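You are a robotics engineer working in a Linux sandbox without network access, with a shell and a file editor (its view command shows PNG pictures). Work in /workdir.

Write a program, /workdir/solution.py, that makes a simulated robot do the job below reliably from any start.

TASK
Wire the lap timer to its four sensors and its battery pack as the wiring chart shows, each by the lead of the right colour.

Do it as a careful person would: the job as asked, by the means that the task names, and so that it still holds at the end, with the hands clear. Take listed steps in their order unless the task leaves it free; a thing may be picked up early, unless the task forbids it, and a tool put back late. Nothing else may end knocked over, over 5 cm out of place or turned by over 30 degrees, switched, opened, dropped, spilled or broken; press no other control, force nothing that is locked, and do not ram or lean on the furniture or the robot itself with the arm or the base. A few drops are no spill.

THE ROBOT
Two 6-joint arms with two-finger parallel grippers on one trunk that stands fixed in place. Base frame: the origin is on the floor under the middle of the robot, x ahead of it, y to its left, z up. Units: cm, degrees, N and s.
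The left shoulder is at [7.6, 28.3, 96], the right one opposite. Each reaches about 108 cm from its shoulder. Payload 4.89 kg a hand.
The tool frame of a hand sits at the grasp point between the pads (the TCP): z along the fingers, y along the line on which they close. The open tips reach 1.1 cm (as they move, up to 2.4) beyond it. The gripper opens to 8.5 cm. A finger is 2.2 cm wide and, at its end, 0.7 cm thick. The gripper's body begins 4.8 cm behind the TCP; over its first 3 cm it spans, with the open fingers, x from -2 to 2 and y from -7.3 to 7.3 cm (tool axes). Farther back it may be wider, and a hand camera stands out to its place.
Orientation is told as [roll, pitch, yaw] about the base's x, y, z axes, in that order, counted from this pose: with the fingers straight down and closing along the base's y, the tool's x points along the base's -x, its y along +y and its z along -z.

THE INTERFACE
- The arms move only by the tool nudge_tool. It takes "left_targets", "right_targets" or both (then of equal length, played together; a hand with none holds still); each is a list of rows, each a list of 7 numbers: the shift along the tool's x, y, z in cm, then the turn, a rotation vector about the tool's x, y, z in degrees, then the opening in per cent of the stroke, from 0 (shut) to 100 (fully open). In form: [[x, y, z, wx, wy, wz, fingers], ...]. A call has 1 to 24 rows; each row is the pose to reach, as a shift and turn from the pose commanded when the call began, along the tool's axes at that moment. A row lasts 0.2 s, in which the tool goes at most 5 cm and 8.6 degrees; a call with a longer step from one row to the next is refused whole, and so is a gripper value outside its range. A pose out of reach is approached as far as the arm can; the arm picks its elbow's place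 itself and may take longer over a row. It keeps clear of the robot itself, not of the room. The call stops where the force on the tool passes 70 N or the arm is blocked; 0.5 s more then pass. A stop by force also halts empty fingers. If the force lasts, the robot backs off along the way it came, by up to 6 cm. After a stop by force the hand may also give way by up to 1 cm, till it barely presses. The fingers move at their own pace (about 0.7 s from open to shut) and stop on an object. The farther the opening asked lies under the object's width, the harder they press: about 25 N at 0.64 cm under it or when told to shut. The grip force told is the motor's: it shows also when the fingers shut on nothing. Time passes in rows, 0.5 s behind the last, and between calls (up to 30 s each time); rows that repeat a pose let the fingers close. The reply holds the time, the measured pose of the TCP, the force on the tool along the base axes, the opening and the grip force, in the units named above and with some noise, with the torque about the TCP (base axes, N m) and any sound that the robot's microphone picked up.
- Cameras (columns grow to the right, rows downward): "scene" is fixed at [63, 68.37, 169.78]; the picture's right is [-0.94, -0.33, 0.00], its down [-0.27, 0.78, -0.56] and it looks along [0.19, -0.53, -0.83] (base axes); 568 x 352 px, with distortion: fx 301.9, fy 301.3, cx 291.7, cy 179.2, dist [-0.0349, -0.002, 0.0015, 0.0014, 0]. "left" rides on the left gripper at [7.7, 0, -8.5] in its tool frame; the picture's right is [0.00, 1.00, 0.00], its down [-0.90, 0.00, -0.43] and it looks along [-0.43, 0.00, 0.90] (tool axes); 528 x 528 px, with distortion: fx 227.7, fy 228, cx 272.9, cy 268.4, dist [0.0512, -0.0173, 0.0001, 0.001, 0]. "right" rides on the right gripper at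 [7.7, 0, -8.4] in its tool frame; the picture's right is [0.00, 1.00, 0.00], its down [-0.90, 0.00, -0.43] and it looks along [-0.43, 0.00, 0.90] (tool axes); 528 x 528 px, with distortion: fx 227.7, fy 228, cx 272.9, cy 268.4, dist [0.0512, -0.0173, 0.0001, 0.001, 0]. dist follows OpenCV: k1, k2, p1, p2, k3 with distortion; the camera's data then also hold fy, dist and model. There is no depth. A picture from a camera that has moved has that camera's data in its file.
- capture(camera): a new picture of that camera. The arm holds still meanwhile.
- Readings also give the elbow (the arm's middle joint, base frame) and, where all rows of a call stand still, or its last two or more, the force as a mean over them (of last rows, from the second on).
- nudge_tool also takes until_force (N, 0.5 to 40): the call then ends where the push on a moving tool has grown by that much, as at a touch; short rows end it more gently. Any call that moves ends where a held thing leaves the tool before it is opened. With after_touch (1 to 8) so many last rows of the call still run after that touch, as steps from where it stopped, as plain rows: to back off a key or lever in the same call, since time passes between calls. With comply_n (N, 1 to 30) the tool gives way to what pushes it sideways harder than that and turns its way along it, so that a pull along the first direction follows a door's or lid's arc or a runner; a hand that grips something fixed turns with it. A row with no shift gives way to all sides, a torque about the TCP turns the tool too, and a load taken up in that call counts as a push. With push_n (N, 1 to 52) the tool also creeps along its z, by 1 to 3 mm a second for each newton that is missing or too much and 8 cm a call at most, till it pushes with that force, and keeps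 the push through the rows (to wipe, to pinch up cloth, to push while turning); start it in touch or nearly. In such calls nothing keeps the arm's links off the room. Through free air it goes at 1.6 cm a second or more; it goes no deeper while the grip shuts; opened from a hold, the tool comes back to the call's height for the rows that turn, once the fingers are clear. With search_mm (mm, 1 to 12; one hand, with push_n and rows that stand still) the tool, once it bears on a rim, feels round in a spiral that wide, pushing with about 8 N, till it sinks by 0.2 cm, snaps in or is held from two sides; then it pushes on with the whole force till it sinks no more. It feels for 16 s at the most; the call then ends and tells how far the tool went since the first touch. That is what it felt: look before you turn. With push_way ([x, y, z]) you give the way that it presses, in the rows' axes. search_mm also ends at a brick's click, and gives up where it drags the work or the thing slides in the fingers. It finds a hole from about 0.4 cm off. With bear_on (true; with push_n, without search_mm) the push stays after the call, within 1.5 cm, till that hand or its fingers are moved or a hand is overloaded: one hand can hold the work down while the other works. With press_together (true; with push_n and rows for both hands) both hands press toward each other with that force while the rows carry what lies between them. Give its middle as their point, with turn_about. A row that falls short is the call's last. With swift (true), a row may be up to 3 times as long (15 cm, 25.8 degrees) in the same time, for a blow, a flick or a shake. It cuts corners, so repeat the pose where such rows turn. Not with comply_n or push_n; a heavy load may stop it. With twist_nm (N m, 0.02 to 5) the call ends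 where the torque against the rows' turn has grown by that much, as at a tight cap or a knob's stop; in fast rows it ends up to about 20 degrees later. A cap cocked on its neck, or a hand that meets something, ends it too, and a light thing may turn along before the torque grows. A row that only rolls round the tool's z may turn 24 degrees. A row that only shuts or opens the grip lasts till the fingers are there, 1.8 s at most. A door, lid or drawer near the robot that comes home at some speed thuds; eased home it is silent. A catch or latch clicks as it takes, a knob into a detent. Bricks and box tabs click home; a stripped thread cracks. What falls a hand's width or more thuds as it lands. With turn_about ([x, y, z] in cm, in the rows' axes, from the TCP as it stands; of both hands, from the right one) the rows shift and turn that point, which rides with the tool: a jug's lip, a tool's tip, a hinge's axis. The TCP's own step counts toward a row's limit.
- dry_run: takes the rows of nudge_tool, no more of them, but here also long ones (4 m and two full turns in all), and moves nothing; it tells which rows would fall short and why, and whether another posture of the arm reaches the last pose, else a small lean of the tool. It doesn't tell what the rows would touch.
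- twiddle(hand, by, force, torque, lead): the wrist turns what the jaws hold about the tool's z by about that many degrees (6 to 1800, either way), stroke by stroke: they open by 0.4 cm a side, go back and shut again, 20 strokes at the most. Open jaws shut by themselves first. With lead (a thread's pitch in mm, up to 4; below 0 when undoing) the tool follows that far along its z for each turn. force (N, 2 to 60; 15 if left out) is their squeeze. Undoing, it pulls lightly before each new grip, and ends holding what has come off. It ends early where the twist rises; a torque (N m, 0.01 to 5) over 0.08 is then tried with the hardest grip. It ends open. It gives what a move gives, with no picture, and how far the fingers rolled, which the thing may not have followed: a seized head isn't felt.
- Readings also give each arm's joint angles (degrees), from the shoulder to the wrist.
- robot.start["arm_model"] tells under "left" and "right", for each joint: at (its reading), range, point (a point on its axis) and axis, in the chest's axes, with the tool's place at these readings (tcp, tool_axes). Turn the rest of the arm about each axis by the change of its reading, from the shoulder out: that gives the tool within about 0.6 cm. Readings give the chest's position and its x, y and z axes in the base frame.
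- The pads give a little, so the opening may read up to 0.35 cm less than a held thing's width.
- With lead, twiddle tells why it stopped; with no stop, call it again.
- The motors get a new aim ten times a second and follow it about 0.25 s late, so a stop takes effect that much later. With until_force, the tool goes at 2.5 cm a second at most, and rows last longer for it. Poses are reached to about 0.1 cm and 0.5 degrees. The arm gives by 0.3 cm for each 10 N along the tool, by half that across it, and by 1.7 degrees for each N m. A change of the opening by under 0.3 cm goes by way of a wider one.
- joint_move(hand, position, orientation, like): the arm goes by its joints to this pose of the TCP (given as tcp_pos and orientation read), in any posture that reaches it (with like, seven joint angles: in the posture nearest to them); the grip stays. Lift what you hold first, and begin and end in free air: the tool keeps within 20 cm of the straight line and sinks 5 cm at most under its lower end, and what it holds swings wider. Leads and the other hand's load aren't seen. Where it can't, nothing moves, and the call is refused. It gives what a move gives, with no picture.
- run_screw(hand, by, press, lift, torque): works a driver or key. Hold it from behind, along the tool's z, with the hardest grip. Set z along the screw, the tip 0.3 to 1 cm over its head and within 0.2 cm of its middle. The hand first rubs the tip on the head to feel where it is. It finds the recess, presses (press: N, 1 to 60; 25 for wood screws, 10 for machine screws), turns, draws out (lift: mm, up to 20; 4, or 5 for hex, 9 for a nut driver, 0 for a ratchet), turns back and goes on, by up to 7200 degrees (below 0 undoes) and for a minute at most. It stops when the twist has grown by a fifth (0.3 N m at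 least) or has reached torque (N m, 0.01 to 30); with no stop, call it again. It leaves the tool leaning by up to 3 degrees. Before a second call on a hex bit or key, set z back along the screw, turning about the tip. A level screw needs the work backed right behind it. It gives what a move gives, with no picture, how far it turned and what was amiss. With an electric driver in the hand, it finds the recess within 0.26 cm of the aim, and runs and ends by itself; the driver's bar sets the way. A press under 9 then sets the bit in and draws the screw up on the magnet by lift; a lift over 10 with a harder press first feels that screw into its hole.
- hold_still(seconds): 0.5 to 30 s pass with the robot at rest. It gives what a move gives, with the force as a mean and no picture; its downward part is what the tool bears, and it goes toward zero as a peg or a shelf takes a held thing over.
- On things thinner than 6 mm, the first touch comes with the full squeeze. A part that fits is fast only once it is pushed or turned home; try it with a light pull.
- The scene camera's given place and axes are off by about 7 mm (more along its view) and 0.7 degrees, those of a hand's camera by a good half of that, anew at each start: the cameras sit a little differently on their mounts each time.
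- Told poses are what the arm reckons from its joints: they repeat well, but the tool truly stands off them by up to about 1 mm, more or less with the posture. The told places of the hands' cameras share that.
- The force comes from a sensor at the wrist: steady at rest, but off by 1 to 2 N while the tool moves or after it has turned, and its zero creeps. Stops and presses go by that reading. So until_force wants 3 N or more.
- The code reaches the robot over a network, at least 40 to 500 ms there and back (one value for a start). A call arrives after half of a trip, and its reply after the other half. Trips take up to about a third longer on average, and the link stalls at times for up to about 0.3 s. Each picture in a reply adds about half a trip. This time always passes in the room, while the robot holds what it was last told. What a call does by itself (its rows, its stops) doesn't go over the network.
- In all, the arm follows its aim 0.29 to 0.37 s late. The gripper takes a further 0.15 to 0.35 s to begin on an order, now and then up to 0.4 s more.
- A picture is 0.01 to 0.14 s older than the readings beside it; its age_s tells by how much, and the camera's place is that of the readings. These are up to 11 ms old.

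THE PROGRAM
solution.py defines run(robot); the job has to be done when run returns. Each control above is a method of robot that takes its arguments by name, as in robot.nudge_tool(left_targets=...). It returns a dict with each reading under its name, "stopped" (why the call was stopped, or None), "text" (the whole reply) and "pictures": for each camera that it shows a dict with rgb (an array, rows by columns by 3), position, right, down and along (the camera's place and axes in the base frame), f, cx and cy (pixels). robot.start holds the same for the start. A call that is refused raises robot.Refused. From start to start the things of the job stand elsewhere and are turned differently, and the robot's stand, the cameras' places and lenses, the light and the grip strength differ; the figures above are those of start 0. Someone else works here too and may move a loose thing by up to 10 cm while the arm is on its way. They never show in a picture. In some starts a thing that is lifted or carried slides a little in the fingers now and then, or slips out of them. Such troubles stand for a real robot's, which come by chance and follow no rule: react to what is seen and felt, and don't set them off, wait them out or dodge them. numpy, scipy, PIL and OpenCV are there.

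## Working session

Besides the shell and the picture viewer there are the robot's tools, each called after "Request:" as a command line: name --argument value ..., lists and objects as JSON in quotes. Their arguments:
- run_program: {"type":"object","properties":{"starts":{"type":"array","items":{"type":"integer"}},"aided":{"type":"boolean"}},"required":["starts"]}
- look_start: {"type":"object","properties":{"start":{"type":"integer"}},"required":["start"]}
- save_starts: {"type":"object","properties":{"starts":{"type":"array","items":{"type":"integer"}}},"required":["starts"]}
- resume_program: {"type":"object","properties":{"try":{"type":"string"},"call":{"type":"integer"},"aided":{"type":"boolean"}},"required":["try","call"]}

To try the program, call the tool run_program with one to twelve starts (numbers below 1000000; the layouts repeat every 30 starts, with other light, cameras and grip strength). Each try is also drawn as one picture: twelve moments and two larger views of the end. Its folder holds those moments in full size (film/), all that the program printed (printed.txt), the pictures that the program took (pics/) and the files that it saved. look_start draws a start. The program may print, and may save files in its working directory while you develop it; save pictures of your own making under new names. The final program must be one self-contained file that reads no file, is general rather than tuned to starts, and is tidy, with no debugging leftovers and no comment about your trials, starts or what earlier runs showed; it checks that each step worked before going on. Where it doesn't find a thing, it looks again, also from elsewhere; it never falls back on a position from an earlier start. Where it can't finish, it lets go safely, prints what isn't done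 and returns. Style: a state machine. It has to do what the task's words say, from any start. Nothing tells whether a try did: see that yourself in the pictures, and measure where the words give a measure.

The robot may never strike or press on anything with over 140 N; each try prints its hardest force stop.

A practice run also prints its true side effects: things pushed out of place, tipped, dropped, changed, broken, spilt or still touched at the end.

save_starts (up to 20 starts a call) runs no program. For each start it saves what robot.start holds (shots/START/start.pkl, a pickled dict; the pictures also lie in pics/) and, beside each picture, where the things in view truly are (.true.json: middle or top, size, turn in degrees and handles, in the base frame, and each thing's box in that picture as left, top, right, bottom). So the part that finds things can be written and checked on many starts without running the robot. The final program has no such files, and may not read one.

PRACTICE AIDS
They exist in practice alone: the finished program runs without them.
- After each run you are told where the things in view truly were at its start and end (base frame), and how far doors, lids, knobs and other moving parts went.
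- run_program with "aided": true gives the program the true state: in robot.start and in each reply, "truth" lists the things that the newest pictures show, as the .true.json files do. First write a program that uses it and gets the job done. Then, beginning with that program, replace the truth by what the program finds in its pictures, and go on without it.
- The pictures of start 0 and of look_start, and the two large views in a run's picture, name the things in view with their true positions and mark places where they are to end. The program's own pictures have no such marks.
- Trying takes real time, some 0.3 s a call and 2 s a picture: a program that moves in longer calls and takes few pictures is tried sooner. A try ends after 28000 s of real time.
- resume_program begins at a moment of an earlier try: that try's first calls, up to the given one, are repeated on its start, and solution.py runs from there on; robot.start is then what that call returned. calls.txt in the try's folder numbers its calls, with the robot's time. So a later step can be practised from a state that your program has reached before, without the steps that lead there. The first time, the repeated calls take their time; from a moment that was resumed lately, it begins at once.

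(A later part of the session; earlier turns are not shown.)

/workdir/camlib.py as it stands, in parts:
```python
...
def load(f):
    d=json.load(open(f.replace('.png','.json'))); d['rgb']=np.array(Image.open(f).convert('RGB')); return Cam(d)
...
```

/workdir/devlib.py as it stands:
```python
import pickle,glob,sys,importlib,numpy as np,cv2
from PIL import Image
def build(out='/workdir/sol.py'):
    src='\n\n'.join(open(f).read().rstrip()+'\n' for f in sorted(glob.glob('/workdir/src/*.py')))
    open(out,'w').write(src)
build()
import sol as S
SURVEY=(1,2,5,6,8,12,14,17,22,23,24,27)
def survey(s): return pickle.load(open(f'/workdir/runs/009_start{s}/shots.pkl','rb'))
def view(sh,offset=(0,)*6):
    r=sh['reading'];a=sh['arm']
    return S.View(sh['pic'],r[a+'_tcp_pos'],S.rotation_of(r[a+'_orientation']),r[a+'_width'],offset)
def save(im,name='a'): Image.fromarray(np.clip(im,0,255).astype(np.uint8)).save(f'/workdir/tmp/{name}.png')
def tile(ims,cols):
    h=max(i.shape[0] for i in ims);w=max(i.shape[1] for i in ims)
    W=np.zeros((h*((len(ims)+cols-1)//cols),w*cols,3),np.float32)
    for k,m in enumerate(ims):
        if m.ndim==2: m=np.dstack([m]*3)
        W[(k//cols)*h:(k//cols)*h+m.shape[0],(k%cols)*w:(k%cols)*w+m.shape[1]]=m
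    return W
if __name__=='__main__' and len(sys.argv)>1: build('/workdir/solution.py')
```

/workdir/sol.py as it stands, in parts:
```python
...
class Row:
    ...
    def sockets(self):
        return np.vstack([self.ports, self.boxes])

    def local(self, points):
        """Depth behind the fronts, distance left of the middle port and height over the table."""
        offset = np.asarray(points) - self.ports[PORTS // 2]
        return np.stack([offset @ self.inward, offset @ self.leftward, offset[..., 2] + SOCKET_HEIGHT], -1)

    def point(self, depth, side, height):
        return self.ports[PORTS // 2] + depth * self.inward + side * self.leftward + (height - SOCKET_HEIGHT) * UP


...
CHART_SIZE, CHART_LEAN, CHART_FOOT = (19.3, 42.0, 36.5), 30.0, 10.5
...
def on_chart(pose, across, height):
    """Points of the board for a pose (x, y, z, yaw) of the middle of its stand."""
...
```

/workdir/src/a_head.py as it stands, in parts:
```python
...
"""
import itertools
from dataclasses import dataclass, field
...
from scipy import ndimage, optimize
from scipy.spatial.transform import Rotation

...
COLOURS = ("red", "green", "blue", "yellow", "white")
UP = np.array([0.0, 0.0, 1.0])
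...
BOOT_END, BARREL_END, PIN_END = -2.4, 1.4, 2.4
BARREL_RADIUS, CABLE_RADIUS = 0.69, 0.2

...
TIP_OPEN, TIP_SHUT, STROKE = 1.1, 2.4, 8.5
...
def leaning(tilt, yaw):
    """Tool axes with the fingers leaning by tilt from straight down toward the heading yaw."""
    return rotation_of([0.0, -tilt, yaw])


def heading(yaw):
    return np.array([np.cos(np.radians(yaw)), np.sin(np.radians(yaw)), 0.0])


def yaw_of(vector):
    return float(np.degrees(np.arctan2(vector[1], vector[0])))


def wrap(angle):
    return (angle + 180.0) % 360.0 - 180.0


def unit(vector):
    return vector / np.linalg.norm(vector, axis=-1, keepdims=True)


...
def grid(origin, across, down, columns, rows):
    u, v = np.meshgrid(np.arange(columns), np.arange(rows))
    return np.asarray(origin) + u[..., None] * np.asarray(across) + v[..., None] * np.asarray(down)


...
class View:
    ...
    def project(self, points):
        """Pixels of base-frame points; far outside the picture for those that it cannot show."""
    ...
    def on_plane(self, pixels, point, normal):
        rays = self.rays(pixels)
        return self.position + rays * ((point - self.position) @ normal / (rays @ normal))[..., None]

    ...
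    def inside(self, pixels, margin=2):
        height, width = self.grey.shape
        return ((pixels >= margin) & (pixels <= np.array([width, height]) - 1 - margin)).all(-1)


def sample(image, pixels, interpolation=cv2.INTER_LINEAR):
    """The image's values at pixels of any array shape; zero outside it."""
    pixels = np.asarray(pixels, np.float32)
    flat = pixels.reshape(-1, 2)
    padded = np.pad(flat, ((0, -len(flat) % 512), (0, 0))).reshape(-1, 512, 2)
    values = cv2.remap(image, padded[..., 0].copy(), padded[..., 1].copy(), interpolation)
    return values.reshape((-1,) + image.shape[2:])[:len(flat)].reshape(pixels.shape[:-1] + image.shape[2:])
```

```bash
cd /workdir && ls runs/005_start0/pics runs/007_start0/pics runs/008_start0/pics | tr '\n' ' '; cat runs/005_start0/calls.txt | cut -c1-150 | head -40
```

```text
runs/005_start0/pics: 000_left.json 000_left.png 000_right.json 000_right.png 000_scene.json 000_scene.png 005_left.json 005_left.png 009_left.json 009_left.png 013_left.json 013_left.png 015_left.json 015_left.png 019_left.json 019_left.png 021_left.json 021_left.png 023_left.json 023_left.png 026_left.json 026_left.png 027_scene.json 027_scene.png 029_right.json 029_right.png  runs/007_start0/pics: 028_left.json 028_left.png 030_left.json 030_left.png 032_left.json 032_left.png 036_left.json 036_left.png 040_left.json 040_left.png 043_left.json 043_left.png 047_left.json 047_left.png 051_left.json 051_left.png 052_left.json 052_left.png 054_left.json 054_left.png 057_left.json 057_left.png  runs/008_start0/pics: 028_left.json 028_left.png 033_left.json 033_left.png 049_left.json 049_left.png 055_left.json 055_left.png 062_left.json 062_left.png 068_left.json 068_left.png 075_left.json 075_left.png 081_left.json 081_left.png 086_right.json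 086_right.png 089_right.json 089_right.png 1 2.2 s nudge_tool
2 5.0 s nudge_tool
3 6.8 s nudge_tool
4 7.2 s capture
5 10.7 s nudge_tool
6 12.3 s nudge_tool
7 12.7 s capture
8 16.6 s nudge_tool
9 18.4 s nudge_tool
10 18.7 s capture
11 21.4 s nudge_tool
12 21.7 s capture
13 23.1 s nudge_tool
14 24.9 s nudge_tool
15 25.2 s capture
16 26.6 s nudge_tool
17 26.9 s capture
18 29.2 s nudge_tool
19 29.5 s capture
20 31.7 s nudge_tool
21 32.0 s capture
22 32.5 s capture
23 35.9 s nudge_tool
24 36.2 s capture
```

```bash
cd /workdir && python3 - <<'E'
from devlib import *
fs=['005_start0/pics/009_left','005_start0/pics/015_left','005_start0/pics/019_left','005_start0/pics/021_left','005_start0/pics/023_left','005_start0/pics/026_left']
ims=[cv2.resize(np.rot90(np.array(Image.open(f'runs/{f}.png').convert('RGB')),2)[120:360,135:375].astype(np.float32),None,fx=2,fy=2,interpolation=cv2.INTER_CUBIC) for f in fs]
save(tile(ims,3))
E
```

```text
(no output)
```

View /workdir/tmp/a.png

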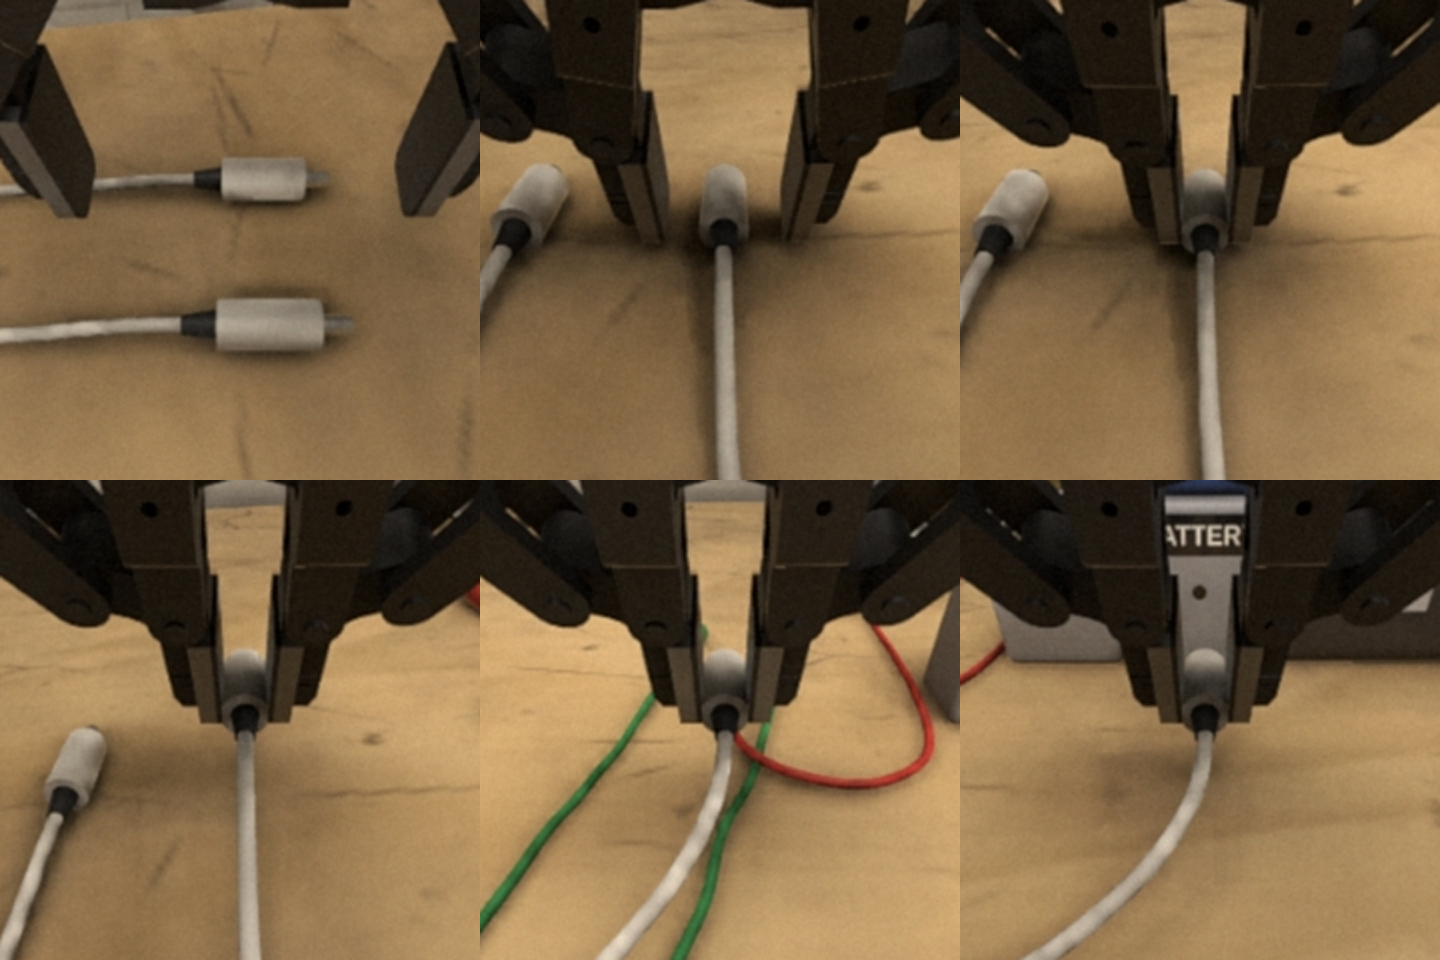

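```bash
cd /workdir && python3 - <<'E'
import pickle,numpy as np
for s in (0,7):
    d=pickle.load(open(f'shots/{s}/start.pkl','rb'))
    print({k:v for k,v in d.items() if k not in ('pictures','arm_model','text','truth')})
    if s==0: print(d['arm_model'])
E
python3 - <<'E'
from devlib import *
sh=survey(2)['shots']
ims=[np.rot90(sh[k]['pic']['rgb'],2).astype(np.float32) for k in (5,6,8)]
save(tile(ims,3))
E
```

```text
{'stopped': None, 'time': 0.0, 'left_tcp_pos': [63.67, 35.38, 109.88], 'left_orientation': [0.0, 0.0, 0.0], 'left_ft_force': [0.0, 0.0, 0.0], 'left_ft_torque': [0.0, 0.0, 0.0], 'left_width': 8.52, 'left_gripper_force': 0.1, 'left_joint angles': [-6.8, 10.1, 0.0, 85.4, 95.5, 90.0, -6.8], 'left_elbow': [13.5, 42.19, 137.8], 'right_tcp_pos': [54.68, -12.25, 111.02], 'right_orientation': [0.0, 0.0, 0.0], 'right_ft_force': [0.0, 0.0, 0.0], 'right_ft_torque': [0.0, 0.0, 0.0], 'right_width': 8.52, 'right_gripper_force': 0.2, 'right_joint angles': [17.8, 8.6, 0.0, 85.5, 94.2, 90.0, 17.8], 'right_elbow': [11.79, -39.41, 137.99], 'chest position': [-0.01, 0.01, 96.01], 'chest axes': [[1.0, 0.0, 0.0], [0.0, 1.0, 0.0], [0.0, 0.0, 1.0]]}
{'left': {'at': [-6.79, 10.12, 0.0, 85.4, 95.54, 89.99, -6.76], 'range': [[-170.0, 170.0], [-95.0, 112.0], [0.0, 0.0], [2.0, 164.0], [-66.0, 273.0], [-170.0, 170.0], [-175.0, 175.0]], 'point': [[6.0, 42.0, 0.0], [7.63, 28.3, 0.0], [7.63, 28.3, 0.0], [13.5, 42.19, 41.84], [52.24, 46.8, 38.07], [53.74, 34.19, 38.07], [63.68, 35.37, 28.08]], 'axis': [[0.0, 0.0, -1.0], [-0.1182, 0.993, 0.0], [0.0, 0.0, 0.0], [-0.1182, 0.993, 0.0], [0.1182, -0.993, 0.0], [0.993, 0.1182, 0.0005], [-0.0005, 0.0002, 1.0]], 'slides': [False, False, False, False, False, False, False], 'tcp': [63.68, 35.37, 13.87], 'tool_axes': [[-1.0, -0.0005, -0.0005], [-0.0004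, 1.0, -0.0002], [0.0005, -0.0002, -1.0]]}, 'right': {'at': [17.82, 8.58, 0.0, 85.54, 94.16, 89.98, 17.84], 'range': [[-170.0, 170.0], [-95.0, 112.0], [0.0, 0.0], [2.0, 164.0], [-66.0, 273.0], [-170.0, 170.0], [-175.0, 175.0]], 'point': [[6.0, -42.0, 0.0], [1.78, -28.86, 0.0], [1.78, -28.86, 0.0], [11.82, -39.39, 42.02], [49.05, -27.43, 39.21], [45.16, -15.34, 39.21], [54.68, -12.27, 29.21]], 'axis': [[0.0, 0.0, 1.0], [-0.306, 0.952, 0.0], [0.0, 0.0, 0.0], [-0.306, 0.952, 0.0], [0.306, -0.952, 0.0], [-0.952, -0.306, -0.0006], [0.0005, 0.0006, -1.0]], 'slides': [False, False, False, False, False, False, False], 'tcp': [54.69, -12.26, 15.01], 'tool_axes': [[-1.0, 0.0004, -0.0005], [0.0004, 1.0, 0.0006], [0.0005, 0.0006, -1.0]]}}
{'stopped': None, 'time': 0.0, 'left_tcp_pos': [62.26, 36.0, 113.77], 'left_orientation': [0.0, 0.0, 0.0], 'left_ft_force': [0.0, 0.0, 0.0], 'left_ft_torque': [0.0, 0.0, 0.0], 'left_width': 8.53, 'left_gripper_force': 0.0, 'left_joint angles': [-7.6, 7.8, 0.0, 82.4, 90.2, 90.0, -7.6], 'left_elbow': [11.79, 42.09, 138.11], 'right_tcp_pos': [54.62, -12.57, 113.02], 'right_orientation': [0.0, 0.0, 0.0], 'right_ft_force': [0.0, 0.0, 0.0], 'right_ft_torque': [0.0, 0.0, 0.0], 'right_width': 8.53, 'right_gripper_force': 0.1, 'right_joint angles': [17.6, 8.2, 0.0, 83.0, 91.2, 90.0, 17.6], 'right_elbow': [11.6, -39.5, 138.11], 'chest position': [-0.02, -0.02, 95.99], 'chest axes': [[1.0, 0.0, 0.0], [0.0, 1.0, 0.0], [0.0, 0.0, 1.0]]}
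```

View /workdir/tmp/a.png

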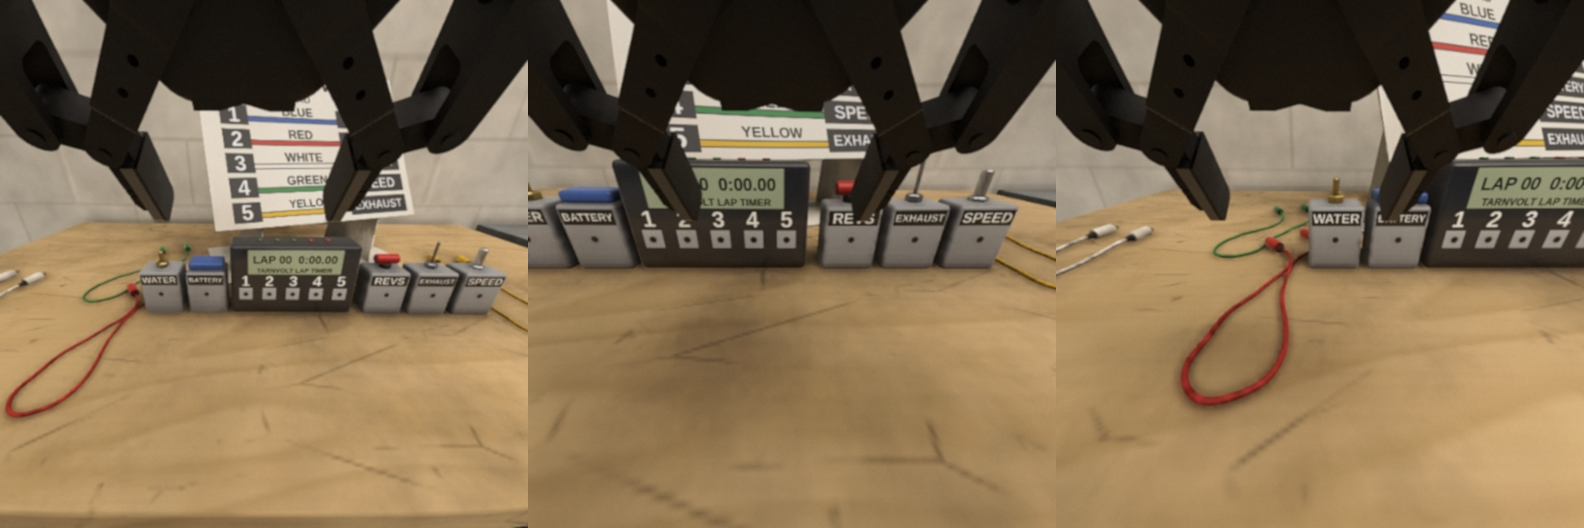

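```bash
cd /workdir && cat > src/b_hand.py <<'E'
# ---------------------------------------------------------------- the hand's shape

def finger_tip(width):
    """How far the tips reach beyond the TCP at an opening; the fingers swing on 5.7 cm links."""
    return TIP_SHUT - 5.7 + np.sqrt(5.7 ** 2 - (width / 2 - 0.63) ** 2)


@functools.lru_cache(maxsize=64)
def hand_balls(width):
    """Balls (x, y, z, radius; tool frame) that together cover the hand."""
    tip, half = finger_tip(width), width / 2
    knuckle = 5.4 + 0.08 * width
    balls = [(0, 0, -7.6, 2.8), (0, 0, -11.5, 4.4), (0, 0, -15.5, 4.4), (0, 0, -19.5, 4.8),
             (8.3, 0, -10.2, 2.4), (5.2, 0, -12.2, 1.5), (-4.3, 0, -9.9, 2.3), (-4.3, 0, -12.0, 2.3)]
    for x, y in itertools.product((-1, 1), (-1, 1)):
        balls += [(0.55 * x, y * (half + 0.65), tip - back, 0.72) for back in (0.65, 1.6, 2.5, 3.4)]
        balls += [(0.7 * x, y * (half + 0.9), tip - 4.9, 1.2), (0.7 * x, y * (half + 2.1), tip - 5.2, 1.2),
                  (0.7 * x, y * (half + 2.1 + knuckle) / 2, (tip - 12.5) / 2, 1.4), (0.7 * x, y * knuckle, -7.3, 1.4)]
    return np.array(balls, float)


def behind_hand(view, points):
    """Which points the camera's own hand hides."""
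    balls = hand_balls(view.width)
    balls = balls[balls[:, 0] < 4]
    offsets = balls[:, :3] - (view.position - view.tcp) @ view.tool_axes
    rays = unit((np.asarray(points) - view.position) @ view.tool_axes)
    hidden = rays @ offsets.T > np.sqrt((offsets ** 2).sum(axis=1) - (balls[:, 3] + 0.1) ** 2)
    return hidden.any(axis=-1) | (rays[..., 0] < -1.5 * rays[..., 2])
E
sed -i 's/^import itertools/import functools\nimport itertools/' src/a_head.py
cat > src/e_space.py <<'E'
# ---------------------------------------------------------------- where the hands can go

WRIST_BACK, WRIST_LINK, WRIST_OFFSET, ARM_STRETCH, WRIST_ROLL = 24.2, 10.0, 13.3, 80.3, 163.0


@dataclass
class Pose:
    """A place of the TCP, with the fingers leaning by tilt toward the heading yaw (not wrapped)."""
    tcp: np.ndarray
    tilt: float
    yaw: float

    @functools.cached_property
    def axes(self):
        return leaning(self.tilt, self.yaw)

    def shifted(self, shift):
        return Pose(self.tcp + shift, self.tilt, self.yaw)

    def at_height(self, z):
        return self.shifted((z - self.tcp[2]) * UP)

    def steps_to(self, goal, length, angle):
        """Poses from here to the goal, at most so far apart."""
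        turn = np.hypot(goal.tilt - self.tilt, goal.yaw - self.yaw)
        count = max(1, int(np.ceil(max(np.linalg.norm(goal.tcp - self.tcp) / length, turn / angle))))
        return [Pose(self.tcp + share * (goal.tcp - self.tcp), self.tilt + share * (goal.tilt - self.tilt),
                     self.yaw + share * (goal.yaw - self.yaw)) for share in np.arange(1, count + 1) / count]


@dataclass
class Solid:
    """A convex body: the points p with normals @ p <= offsets."""
    normals: np.ndarray
    offsets: np.ndarray

    @classmethod
    def block(cls, origin, yaw, depths, sides, heights):
        axes = np.array([heading(yaw), heading(yaw + 90), UP])
        bounds = np.array([depths, sides, heights], float) + (axes @ origin)[:, None]
        return cls(np.vstack([-axes, axes]), np.r_[-bounds[:, 0], bounds[:, 1]])

    def distance(self, points):
        return (points @ self.normals.T - self.offsets).max(axis=-1)

    def hides(self, eye, rays, margin):
        rates = rays @ self.normals.T
        crossings = (self.offsets + margin - self.normals @ eye) / np.where(rates == 0, 1e-9, rates)
        enters = np.where(rates < 0, crossings, 0.0).max(axis=-1)
        return enters < np.where(rates >= 0, crossings, np.inf).min(axis=-1)


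class Space:
    """What stands on the table: the devices, the chart, and the plugs that are in their sockets."""

    def __init__(self, row, chart):
        self.row, self.chart, self.plugged = row, chart, {}
        foot = row.point(0, 0, 0)
        self.devices = [Solid.block(foot, row.yaw, (0, 5), (-9, 9), (0, 11.3))]
        for side in row.local(row.boxes)[:, 1]:
            self.devices += [Solid.block(foot, row.yaw, (0, 5), (side - 2.75, side + 2.75), (0, 7)),
                             Solid.block(foot, row.yaw, (1.2, 3.8), (side - 1.6, side + 1.6), (7, 12))]
        depth, width, height = CHART_SIZE
        stand = Solid.block(chart[:3], chart[3], (-depth / 2, depth / 2), (-width / 2, width / 2), (-1, height))
        lean = np.radians(CHART_LEAN)
        normal = np.sin(lean) * UP - np.cos(lean) * heading(chart[3])
        self.stand = Solid(np.vstack([stand.normals, normal]),
                           np.r_[stand.offsets, normal @ on_chart(chart, 0.0, 0.0)[0]])

    @property
    def solids(self):
        plugs = [Solid.block(self.row.sockets[index], self.row.yaw, (BOOT_END - BARREL_END, 0), (-0.7, 0.7), (-0.7, 0.7))
                 for index in self.plugged]
        return self.devices + plugs + [self.stand]

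    def distance(self, points):
        """How far points are from the nearest solid; the loose chart is given a wider berth."""
        return np.min([solid.distance(points) - (1.0 if solid is self.stand else 0.0) for solid in self.solids], axis=0)

    def room(self, arm, poses, width):
        """The least gap that the hand and its wrist leave in these poses; below zero if one is out of reach."""
        hand, balls = hand_balls(width), []
        for pose in poses:
            wrist = arm.wrist(pose)
            if wrist is None:
                return -100.0
            balls += [np.c_[pose.tcp + hand[:, :3] @ pose.axes.T, hand[:, 3]], np.c_[wrist, np.full(len(wrist), 6.5)]]
        balls = np.vstack(balls)
        return float((self.distance(balls[:, :3]) - balls[:, 3]).min())

    def room_along(self, arm, poses, width):
        return self.room(arm, [step for first, last in zip(poses, poses[1:])
                               for step in first.steps_to(last, 1.5, 8.0)], width)


@dataclass
class Arm:
    """An arm's reach: side is 1 for the left and -1 for the right, base the point that it swings round."""
    side: int
    base: np.ndarray

    def bearing(self, pose):
        offset = pose.tcp - WRIST_BACK * pose.axes[:, 2] - self.base
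        return yaw_of(offset) + self.side * np.degrees(np.arcsin(min(1.0, WRIST_OFFSET / np.hypot(*offset[:2]))))

    def wrist(self, pose):
        """The three joints of the wrist in a pose, or None if it is out of reach."""
        bearing = self.bearing(pose)
        across = heading(bearing + 90)
        last = pose.tcp - WRIST_BACK * pose.axes[:, 2]
        middle = last - WRIST_LINK * unit(np.cross(pose.axes[:, 2], across))
        first = middle + self.side * WRIST_OFFSET * across
        if np.linalg.norm(first - self.base) > ARM_STRETCH or abs(pose.yaw - bearing) > WRIST_ROLL:
            return None
        return np.array([first, middle, last])

    def pose(self, tcp, tilt, yaw):
        """The pose with its yaw counted the way that the wrist can turn."""
        bearing = self.bearing(Pose(tcp, tilt, yaw))
        return Pose(tcp, tilt, bearing + wrap(yaw - bearing))
E
cat > src/f_leads.py <<'E'
# ---------------------------------------------------------------- the leads on the table

# Tints are log(red / green) and log(green / blue); those of the leads are counted from that of the wood.
WOOD_TINT = (0.2, 0.36)
LEAD_TINTS = {"red": (0.83, -0.19), "green": (-0.87, 0.22), "blue": (-0.6, -0.85),
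              "yellow": (0.06, 1.1), "white": (-0.14, -0.25)}
UNSEEN, OFF_TABLE, BARE = -3, -2, -1

# The outline of a barrel: place along it, angle round it from where its front stands out, way out (along, across).
OUTLINE = np.array([(along, 90 * side, 0, side) for along in (-1.0, -0.35, 0.35, 1.0) for side in (-1, 1)]
                   + [(BARREL_END, angle, 1, 0) for angle in (-40, -15, 15, 40)]
                   + [(-BARREL_END, angle, -1, 0) for angle in (130, 145, 215, 230)])


@dataclass
class Plug:
    colour: str
    middle: np.ndarray
    yaw: float
    score: float


def ramp(values, low, high):
    return np.clip((values - low) / (high - low), 0, 1).astype(np.float32)


def disc(radius):
    return cv2.getStructuringElement(cv2.MORPH_ELLIPSE, (2 * int(radius) + 1,) * 2)


def barrel_outline(middles, axes, eye):
    """Points on the outline of barrels as seen from the eye, and the way out of the outline at each."""
    middles, axes = middles[..., None, :], axes[..., None, :]
    ray = unit(middles - eye)
    across = unit(np.cross(axes, ray))
    proud = np.where((axes * ray).sum(axis=-1, keepdims=True) < 0, -1, 1) * np.cross(axes, across)
    along, angle, forward, sideways = OUTLINE.T[..., None]
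    rim = np.cos(np.radians(angle)) * proud + np.sin(np.radians(angle)) * across
    return middles + along * axes + BARREL_RADIUS * rim, forward * np.cross(ray, across) + sideways * across


class Sight:
    """What a picture shows: how much of each lead's colour there is in each pixel, and where the table is."""

    def __init__(self, view, space):
        self.view, self.space = view, space
        level = np.log(cv2.GaussianBlur(view.rgb, (0, 0), 0.6) + 8)
        tint, level = level[..., :2] - level[..., 1:], level[..., 1]
        self.shown = self.unhidden()
        wood_tint, lit = np.array(WOOD_TINT), self.shown & (level > 3.6)
        for width in (0.2, 0.14, 0.1):
            wood = lit & (np.linalg.norm(tint - wood_tint, axis=2) < width)
            wood_tint = np.median(tint[wood], axis=0) if wood.any() else wood_tint
        tint = tint - wood_tint
        level = level - self.spread(level * wood) / self.spread(wood)
        self.table = self.hull(wood)
        self.shares = {}
        for colour, lead_tint in LEAD_TINTS.items():
            size = np.linalg.norm(lead_tint)
            along = tint @ lead_tint / size
            across = np.abs(tint @ [lead_tint[1], -lead_tint[0]]) / size
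            self.shares[colour] = ramp(along / size, 0.1, 0.65) * ramp(across - 0.25 * along, 0.12, 0.04)
        coloured = np.max([self.shares[colour] for colour in COLOURS if colour != "white"], axis=0)
        self.shares["white"] *= ramp(level, -0.45, -0.15) * (1 - cv2.dilate(self.shares["blue"], disc(1)))
        self.dark = ramp(level, -0.3, -0.9) * (1 - coloured)

    def unhidden(self):
        height, width = self.view.grey.shape
        rays = self.view.rays(grid((1, 1), (3, 0), (0, 3), width // 3, height // 3))
        hidden = behind_hand(self.view, self.view.position + rays) | (rays[..., 2] > -0.2)
        for solid in self.space.solids:
            hidden |= solid.hides(self.view.position, rays, 0.25)
        return cv2.resize(hidden.astype(np.float32), (width, height)) < 0.3

    @staticmethod
    def spread(image):
        small = cv2.resize(image.astype(np.float32), None, fx=0.125, fy=0.125, interpolation=cv2.INTER_AREA)
        blurred = cv2.GaussianBlur(small, (0, 0), 1.5) + 0.01 * cv2.GaussianBlur(small, (0, 0), 10)
        return cv2.resize(blurred, image.shape[::-1]) + 1e-9

    @staticmethod
    def hull(wood):
        patches = cv2.morphologyEx(wood.astype(np.uint8), cv2.MORPH_OPEN, disc(4))
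        _, labels, sizes, _ = cv2.connectedComponentsWithStats(patches)
        patches = patches * (sizes[labels, cv2.CC_STAT_AREA] > 1500)
        table = np.zeros(wood.shape, np.uint8)
        if patches.any():
            cv2.fillConvexPoly(table, cv2.convexHull(cv2.findNonZero(patches)), 1)
        return table > 0

    def plug_scores(self, colour, places, gap):
        """How much the picture looks as if a plug lay on the table at these places (x, y, yaw)."""
        turn = np.radians(places[..., 2])
        axes = np.stack([np.cos(turn), np.sin(turn), 0 * turn], -1)
        middles = np.concatenate([places[..., :2], 0 * places[..., 2:] + self.space.row.table + BARREL_RADIUS], -1)
        outline, outward = barrel_outline(middles, axes, self.view.position)
        inner, outer = self.view.project(outline - gap * outward), self.view.project(outline + gap * outward)
        spine = self.view.project(middles[..., None, :] + np.array([-2.1, -1.8, -0.4, 0.4, 1.9])[:, None] * axes[..., None, :])
        share, dark = self.shares[colour] * self.shown, self.dark * self.shown
        edges = (sample(share, inner) - sample(share, outer)).mean(axis=-1)
        boot = sample(dark, spine) @ [0.5, 0.5, 0, 0, -0.5]
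        return 0.6 * edges + 0.25 * boot + 0.15 * sample(share, spine[..., 2:4, :]).min(axis=-1)

    def plugs(self, colour):
        """The plugs of a colour that lie on the table."""
        thickness = cv2.distanceTransform(((self.shares[colour] > 0.5) & self.shown & self.table).astype(np.uint8),
                                          cv2.DIST_L2, 5)
        rows, columns = np.nonzero((thickness > 1.8) & (thickness == cv2.dilate(thickness, disc(2))))
        if not len(rows):
            return []
        seeds = self.view.on_plane(np.c_[columns, rows], self.space.row.point(0, 0, BARREL_RADIUS), UP)
        radii = thickness[rows, columns] * ((seeds - self.view.position) @ self.view.axes[:, 2]) / self.view.lens[0, 0]
        near = np.linalg.norm(seeds - self.view.position, axis=1) < 60
        tried, found = [], []
        for index in sorted(np.nonzero(near & (radii > 0.42) & (radii < 1.4))[0], key=lambda index: -radii[index]):
            if len(tried) >= 8 or any(np.linalg.norm(seeds[index] - other) < 1.3 for other in tried):
                continue
            tried.append(seeds[index])
            place = np.r_[seeds[index, :2], 0.0]
            for gap, step, count, turns in ((0.3, 0.35, 3, np.arange(-180, 180, 20)), (0.2, 0.12, 2, np.arange(-12, 13, 4)),
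                                            (0.15, 0.05, 2, np.arange(-4, 5, 2))):
                shifts = step * np.arange(-count, count + 1)
                places = place + np.stack(np.meshgrid(shifts, shifts, turns), -1).reshape(-1, 3)
                scores = self.plug_scores(colour, places, gap)
                place = places[scores.argmax()]
            middle = np.r_[place[:2], self.space.row.table + BARREL_RADIUS]
            found.append(Plug(colour, middle, wrap(place[2]), float(self.plug_scores(colour, place[None], 0.3)[0])))
        return distinct([plug for plug in found if plug.score > 0.5], 1.2)


def distinct(plugs, gap):
    """The clearest of each group of sightings that lie within the gap."""
    kept = []
    for plug in sorted(plugs, key=lambda plug: -plug.score):
        if all(np.linalg.norm(plug.middle - other.middle) > gap for other in kept):
            kept.append(plug)
    return kept
E
cat > t_plugs.py <<'E'
from devlib import *
import time
np.set_printoptions(linewidth=200,precision=2,suppress=True)
rows=pickle.load(open('tmp/rows.pkl','rb')); charts=pickle.load(open('tmp/charts.pkl','rb'))
errs=[];ims=[]
PAL=dict(red=(255,0,0),green=(0,255,0),blue=(0,80,255),yellow=(255,255,0),white=(255,255,255))
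for s in SURVEY:
    sh=survey(s)['shots']; off,row=rows[s]; sp=S.Space(row,np.array(charts[s],float))
    for k,x in enumerate(sh[:4]):
        v=view(x,off[x['arm']]); t0=time.time(); si=S.Sight(v,sp); t1=time.time()
        for c in S.COLOURS:
            T=[t for t in x['truth'] if t['name']==c+' plug']; P=si.plugs(c); used=set()
            for p in P:
                d=[np.linalg.norm(np.array(t['centre'])-p.middle) for t in T]
                if not d or min(d)>1.2: print(s,k,'FALSE',p); continue
                t=T[int(np.argmin(d))]; used.add(int(np.argmin(d)))
                e=(p.middle-t['centre']); h=t['yaw']+90
                errs.append((e@S.heading(h),e@S.heading(h+90),S.wrap(p.yaw-h),p.score,np.linalg.norm(p.middle-v.position)))
                if abs(errs[-1][2])>12 or p.score<0.6: print(s,k,c,np.array(errs[-1]))
            for i,t in enumerate(T):
                px=v.project(np.array(t['centre'])[None])
                if i not in used and v.inside(px,8).all() and S.sample(si.shown.astype(np.float32),px)[0]>.9: print(s,k,'MISS',c,t['centre'],px[0])
        if s in (1,2,5) and k<3:
            im=v.rgb*0.4*(0.3+0.7*si.shown[...,None]); im[~si.table]+=(30,0,40)
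            for c in S.COLOURS: im=im+(si.shares[c]*si.shown)[...,None]*(np.array(PAL[c])-im)
            ims.append(np.rot90(im,2))
print(t1-t0,time.time()-t1)
e=np.array(errs); print(len(e),np.percentile(e,[1,10,50,90,99],axis=0))
save(tile(ims,3))
E
python3 t_plugs.py
```

```text
1 0 red [  -0.1     0.07 -180.      0.67   33.44]
1 2 red [  -0.17    0.07 -170.      0.88   25.89]
2 0 FALSE Plug(colour='red', middle=array([84.45, 18.13, 74.68]), yaw=np.float64(-148.0), score=0.5615043547004461)
2 2 FALSE Plug(colour='red', middle=array([84.39, 18.29, 74.68]), yaw=np.float64(-146.0), score=0.5732429325580597)
5 3 FALSE Plug(colour='blue', middle=array([ 90.9 , -63.18,  74.69]), yaw=np.float64(-34.0), score=0.5097896158695221)
24 1 MISS yellow [90.0, -34.1, 74.7] [302.26 253.52]
0.16154766082763672 0.05923581123352051
229 [[-0.26 -0.31 -7.72  0.62 25.9 ]
 [-0.16 -0.15 -5.    0.67 28.66]
 [ 0.04 -0.01 -2.    0.87 36.46]
 [ 0.24  0.14  3.    0.95 45.1 ]
 [ 0.49  0.3   7.72  0.97 47.58]]
```

View /workdir/tmp/a.png

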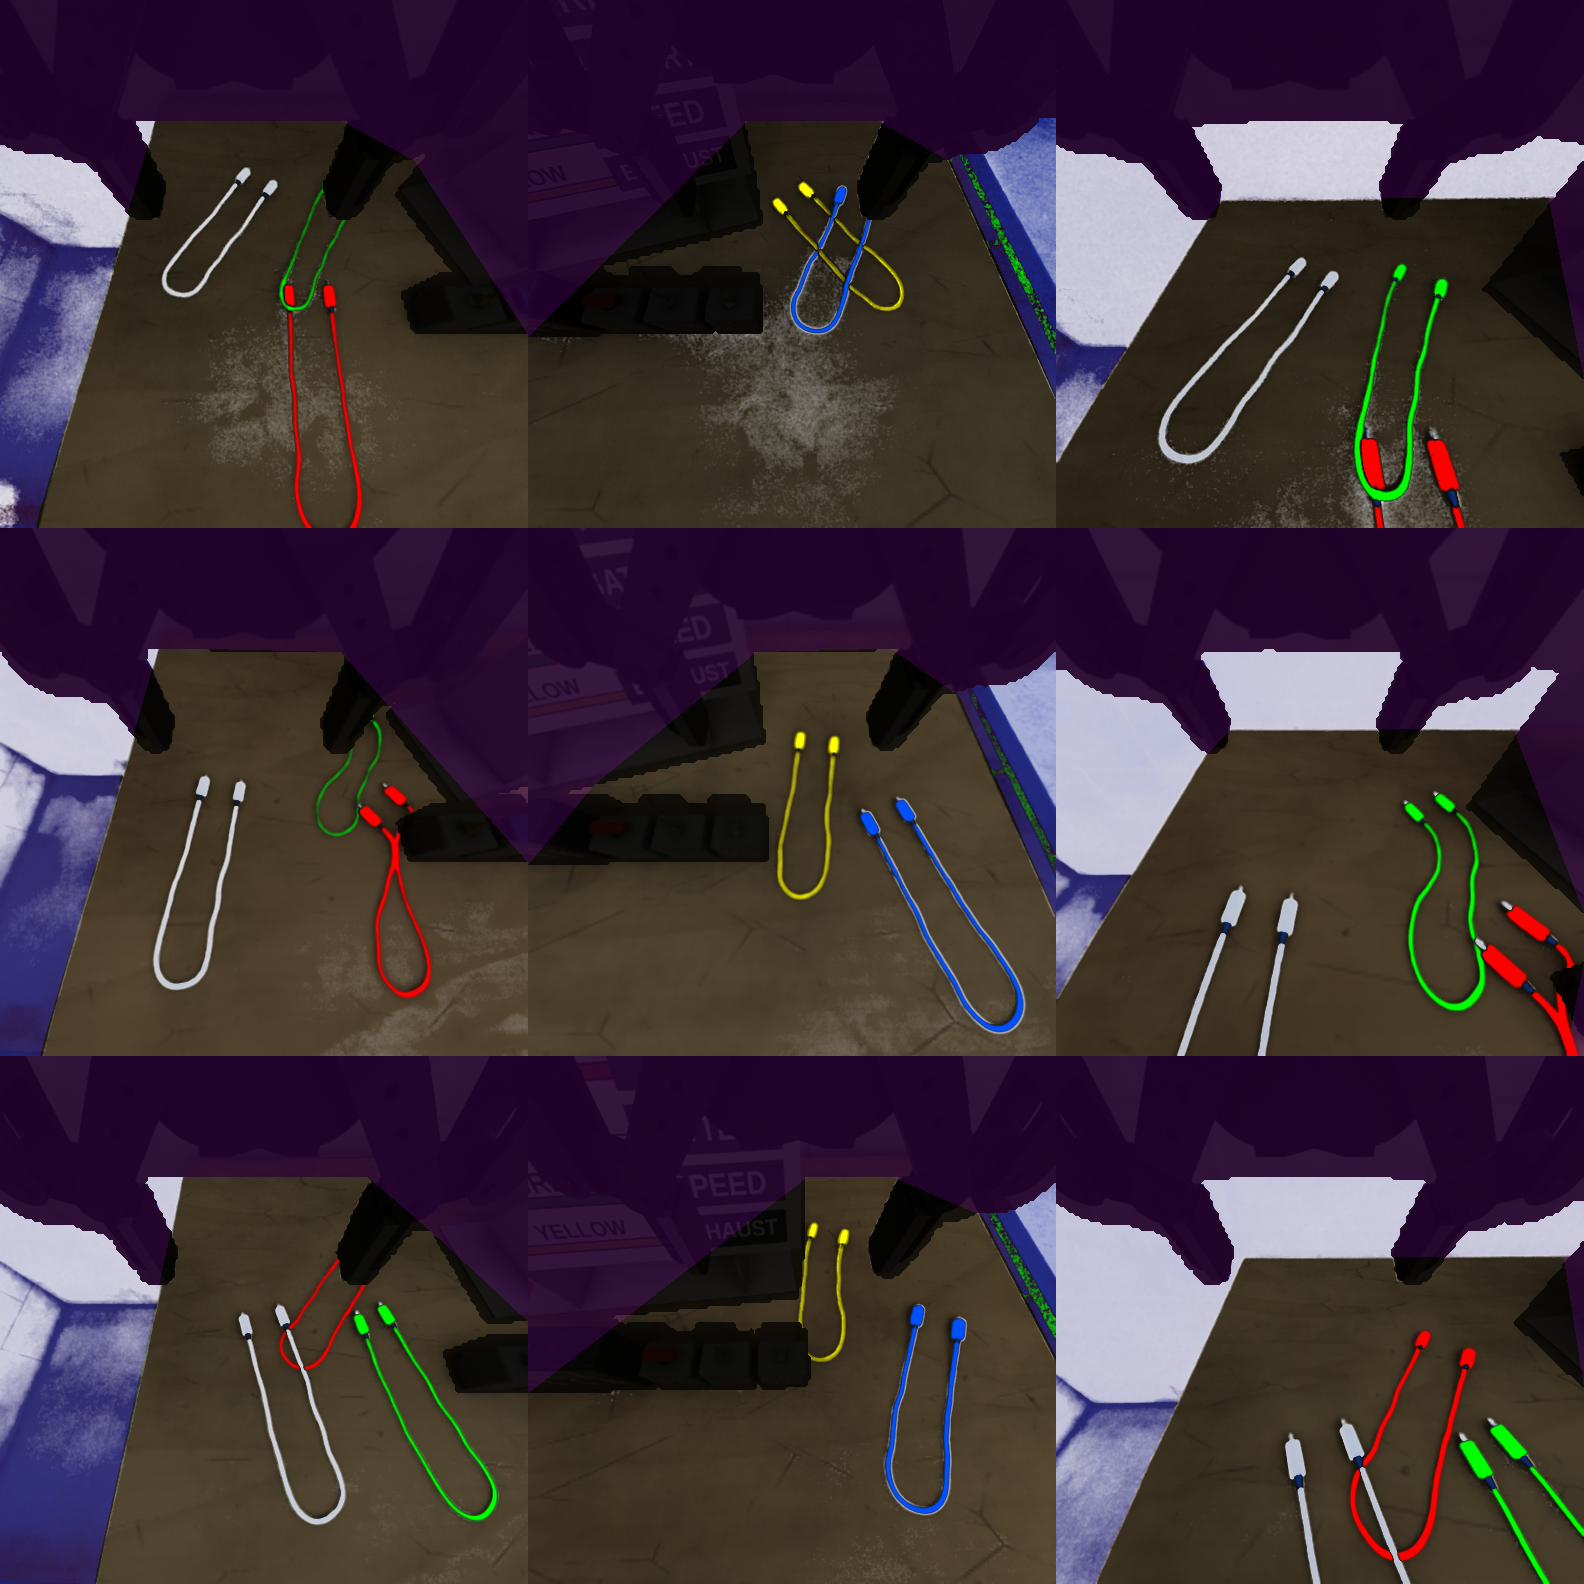

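```bash
cd /workdir && python3 - <<'E'
s=open('src/f_leads.py').read()
s=s.replace('''        self.shares["white"] *= ramp(level, -0.45, -0.15) * (1 - cv2.dilate(self.shares["blue"], disc(1)))''',
'''        self.shares["white"] = (ramp(self.shares["white"], 0.3, 1.0) * ramp(level, -0.45, -0.15)
                                * ramp(cv2.dilate(self.shares["blue"], disc(2)), 0.8, 0.55))''')
s=s.replace('''        spine = self.view.project(middles[..., None, :] + np.array([-2.1, -1.8, -0.4, 0.4, 1.9])[:, None] * axes[..., None, :])
''','''        spine = self.view.project(middles[..., None, :] + SPINE[:, None] * axes[..., None, :])
''')
s=s.replace('''        boot = sample(dark, spine) @ [0.5, 0.5, 0, 0, -0.5]
        return 0.6 * edges + 0.25 * boot + 0.15 * sample(share, spine[..., 2:4, :]).min(axis=-1)
''','''        return 0.55 * edges + sample(dark, spine) @ SPINE_DARK + sample(share, spine) @ SPINE_COLOUR
''')
s=s.replace('''

@dataclass
class Plug:''','''# Places along a plug's axis (cable, boot, barrel, pin and beyond), and how dark and colour there speak for a plug.
SPINE, SPINE_DARK, SPINE_COLOUR = np.array([
    (-3.3, 0, 0.05), (-2.8, 0, 0.06), (-2.1, 0.11, 0), (-1.8, 0.11, 0), (-0.4, 0, 0.06), (0.4, 0, 0.06),
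    (1.9, -0.08, -0.04), (2.8, 0, -0.06), (3.3, 0, -0.05)]).T


@dataclass
class Plug:''')
s=s.replace("place[None], 0.3)[0]","place[None], 0.22)[0]")
s+='''

class TableMap:
    """The table from above, put together from pictures: bare wood, cables by colour, and the loose plugs."""
    CELL, CORNER, SHAPE = 0.25, (-26.0, -80.0), (280, 640)

    def __init__(self, space):
        self.space, row = space, space.row
        self.points = grid(row.point(*self.CORNER, CABLE_RADIUS), self.CELL * row.leftward, self.CELL * row.inward,
                           *self.SHAPE[::-1])
        self.labels, self.ranges = np.full(self.SHAPE, UNSEEN), np.full(self.SHAPE, np.inf)
        self.plugs = []

    def add(self, sight):
        view = sight.view
        labels = np.full(view.grey.shape, BARE, np.float32)
        shares = np.array([sight.shares[colour] for colour in COLOURS])
        labels = np.where(shares.max(axis=0) > 0.4, shares.argmax(axis=0), labels)
        labels = np.where(sight.shown, np.where(sight.table, labels, OFF_TABLE), UNSEEN).astype(np.float32)
        plugs = [plug for colour in COLOURS for plug in sight.plugs(colour)]
        for plug in plugs:
            outline, outward = barrel_outline(plug.middle, heading(plug.yaw), view.position)
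            pin = plug.middle + (PIN_END + 0.3) * heading(plug.yaw)
            corners = view.project(np.vstack([outline + 0.3 * outward, pin]))
            cv2.fillConvexPoly(labels, cv2.convexHull(np.round(corners).astype(np.int32)), UNSEEN)
        self.plugs = distinct(self.plugs + plugs, 1.2)
        labels = sample(labels - UNSEEN, view.project(self.points), cv2.INTER_NEAREST).astype(int) + UNSEEN
        ranges = np.linalg.norm(self.points - view.position, axis=2)
        better = (labels != UNSEEN) & (ranges < self.ranges)
        self.labels[better], self.ranges[better] = labels[better], ranges[better]

    def at(self, image, points):
        cells = (self.space.row.local(points)[..., :2] - self.CORNER) / self.CELL
        return sample(image.astype(np.float32), cells[..., ::-1], cv2.INTER_NEAREST)

    def loose(self, colour):
        return [plug for plug in self.plugs if plug.colour == colour]

    def bare_round(self):
        """For each cell the radius of the bare wood round it."""
        return cv2.distanceTransform((self.labels == BARE).astype(np.uint8), cv2.DIST_L2, 5) * self.CELL

    def clutter(self, middle, yaw, inner, outer):
        """How much cable (cm) and how many plugs lie where fingers would close on a thing from both sides."""
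        along, across = np.meshgrid(np.arange(-1.6, 1.21, 0.2), np.arange(inner, outer, 0.2))
        points = middle + along[..., None] * heading(yaw) + np.multiply.outer([across, -across], heading(yaw + 90))
        cable = self.at(self.labels >= 0, points).sum() * 0.04 / (2 * CABLE_RADIUS)
        others = [plug for plug in self.plugs if np.linalg.norm((plug.middle - middle)[:2]) > 1.2]
        spines = [plug.middle + np.outer((-1.8, -0.8, 0, 0.8, 1.8), heading(plug.yaw)) for plug in others]
        return cable + 6 * sum(np.linalg.norm((points[..., None, :] - spine)[..., :2], axis=-1).min() < BARREL_RADIUS
                               for spine in spines)

    def covered(self, colour, others):
        """Whether the cable of one of the other colours crosses over this one."""
        own = (self.labels == COLOURS.index(colour)).astype(np.uint8)
        foreign = np.isin(self.labels, [COLOURS.index(other) for other in others if other != colour])
        bridged = np.zeros(self.SHAPE, bool)
        for turn in np.radians(np.arange(0, 180, 15)):
            shifts = [tuple(np.round(cells * np.array([np.cos(turn), np.sin(turn)])).astype(int)) for cells in (-5, -3, 3, 5)]
            bridged |= np.all([np.roll(own, shift, (0, 1)) for shift in shifts], axis=0)
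        return (bridged & foreign).sum() >= 2

    def cable(self, colour):
        """Points along the cable of a colour, about 0.75 cm apart."""
        _, pieces, sizes, _ = cv2.connectedComponentsWithStats((self.labels == COLOURS.index(colour)).astype(np.uint8))
        points = self.points[(pieces > 0) & (sizes[pieces, cv2.CC_STAT_AREA] >= 12)]
        beads = []
        while len(points) and len(beads) < 250:
            centre = points[np.linalg.norm(points - points[0], axis=1) < 0.6].mean(axis=0)
            beads.append(centre)
            points = points[np.linalg.norm(points - centre, axis=1) >= 0.6]
        return np.array(beads).reshape(-1, 3)


def along_cable(beads, start):
    """How far each point of a cable is from a start, going by way of the cable."""
    points = np.vstack([start, beads])[:, :2]
    gaps = np.linalg.norm(points[None] - points[:, None], axis=2)
    tree = csgraph.minimum_spanning_tree(gaps + 1e-6)
    return csgraph.shortest_path(np.where(gaps < 1.6, gaps, tree.toarray()), directed=False, indices=0)[1:]
'''
open('src/f_leads.py','w').write(s)
s=open('src/a_head.py').read()
s=s.replace("from scipy.spatial","from scipy.sparse import csgraph\nfrom scipy.spatial")
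s=s.replace("BARREL_RADIUS, CABLE_RADIUS = 0.69, 0.2","BARREL_RADIUS, CABLE_RADIUS, CABLE_LENGTH = 0.69, 0.2, 44.0")
open('src/a_head.py','w').write(s)
E
cat > t_map.py <<'E'
from devlib import *
import time
rows=pickle.load(open('tmp/rows.pkl','rb')); charts=pickle.load(open('tmp/charts.pkl','rb'))
ims=[]
for s in SURVEY:
    sh=survey(s)['shots']; off,row=rows[s]; sp=S.Space(row,np.array(charts[s],float))
    t0=time.time(); m=S.TableMap(sp)
    for x in sh[:4]: m.add(S.Sight(view(x,off[x['arm']]),sp))
    print(s,round(time.time()-t0,2),[(c,len(m.loose(c)),bool(m.covered(c,S.COLOURS)),int(S.along_cable(m.cable(c),m.loose(c)[0].middle).max())) for c in S.COLOURS])
    ims.append(draw_map(m))
save(tile(ims,3))
E
cat >> devlib.py <<'E'
PAL=np.array([(0,0,0),(60,0,60),(110,90,60),(255,0,0),(0,255,0),(0,110,255),(255,255,0),(255,255,255)],np.float32)
def draw_map(m):
    im=PAL[m.labels+3].copy()
    def px(p): c=(m.space.row.local(p)[:2]-m.CORNER)/m.CELL; return (int(c[1]),int(c[0]))
    for p in m.plugs:
        col=tuple(map(float,PAL[3+S.COLOURS.index(p.colour)]))
        cv2.line(im,px(p.middle-S.heading(p.yaw)),px(p.middle+S.heading(p.yaw)),col,5); cv2.line(im,px(p.middle),px(p.middle+3*S.heading(p.yaw)),(255,0,255),1)
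    return im[::-1,::-1]
E
python3 t_plugs.py; python3 t_map.py
```

```text
2 0 FALSE Plug(colour='red', middle=array([84.4 , 18.18, 74.68]), yaw=np.float64(-146.0), score=0.5540701673924924)
2 2 FALSE Plug(colour='red', middle=array([84.39, 18.29, 74.68]), yaw=np.float64(-146.0), score=0.5761675113439559)
23 1 blue [ 0.13 -0.31 -1.    0.6  47.84]
24 1 MISS yellow [90.0, -34.1, 74.7] [302.26 253.52]
0.15848779678344727 0.06776309013366699
229 [[-0.26 -0.3  -4.    0.62 25.89]
 [-0.14 -0.14 -3.    0.7  28.67]
 [ 0.04 -0.02 -1.    0.83 36.5 ]
 [ 0.27  0.14  2.    0.91 45.09]
 [ 0.49  0.31  4.    0.93 47.6 ]]
1 1.06 [('red', 2, False, 48), ('green', 2, False, 49), ('blue', 2, False, 48), ('yellow', 2, True, 48), ('white', 2, False, 49)]
2 1.17 [('red', 3, False, 23), ('green', 2, False, 49), ('blue', 2, False, 48), ('yellow', 2, False, 48), ('white', 2, False, 70)]
5 1.05 [('red', 2, True, 49), ('green', 2, False, 49), ('blue', 2, False, 53), ('yellow', 2, False, 48), ('white', 2, False, 49)]
6 1.05 [('red', 2, False, 49), ('green', 2, False, 49), ('blue', 2, False, 49), ('yellow', 2, False, 48), ('white', 2, False, 50)]
8 1.17 [('red', 2, False, 48), ('green', 2, False, 49), ('blue', 2, False, 48), ('yellow', 2, False, 48), ('white', 2, False, 24)]
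12 1.07 [('red', 2, False, 48), ('green', 2, False, 49), ('blue', 2, True, 48), ('yellow', 2, False, 48), ('white', 2, False, 76)]
14 1.07 [('red', 2, False, 49), ('green', 2, False, 49), ('blue', 2, False, 48), ('yellow', 2, False, 48), ('white', 2, False, 49)]
17 1.11 [('red', 2, False, 49), ('green', 2, False, 49), ('blue', 2, False, 49), ('yellow', 2, False, 49), ('white', 2, False, 50)]
22 1.09 [('red', 2, False, 35), ('green', 2, False, 49), ('blue', 2, True, 49), ('yellow', 2, False, 49), ('white', 2, False, 49)]
23 1.04 [('red', 2, False, 43), ('green', 2, False, 49), ('blue', 2, False, 49), ('yellow', 2, False, 38), ('white', 2, False, 65)]
24 1.09 [('red', 2, False, 49), ('green', 2, False, 49), ('blue', 2, False, 49), ('yellow', 2, False, 52), ('white', 2, False, 48)]
27 1.07 [('red', 2, False, 49), ('green', 2, False, 49), ('blue', 2, True, 48), ('yellow', 2, False, 47), ('white', 2, False, 105)]
```

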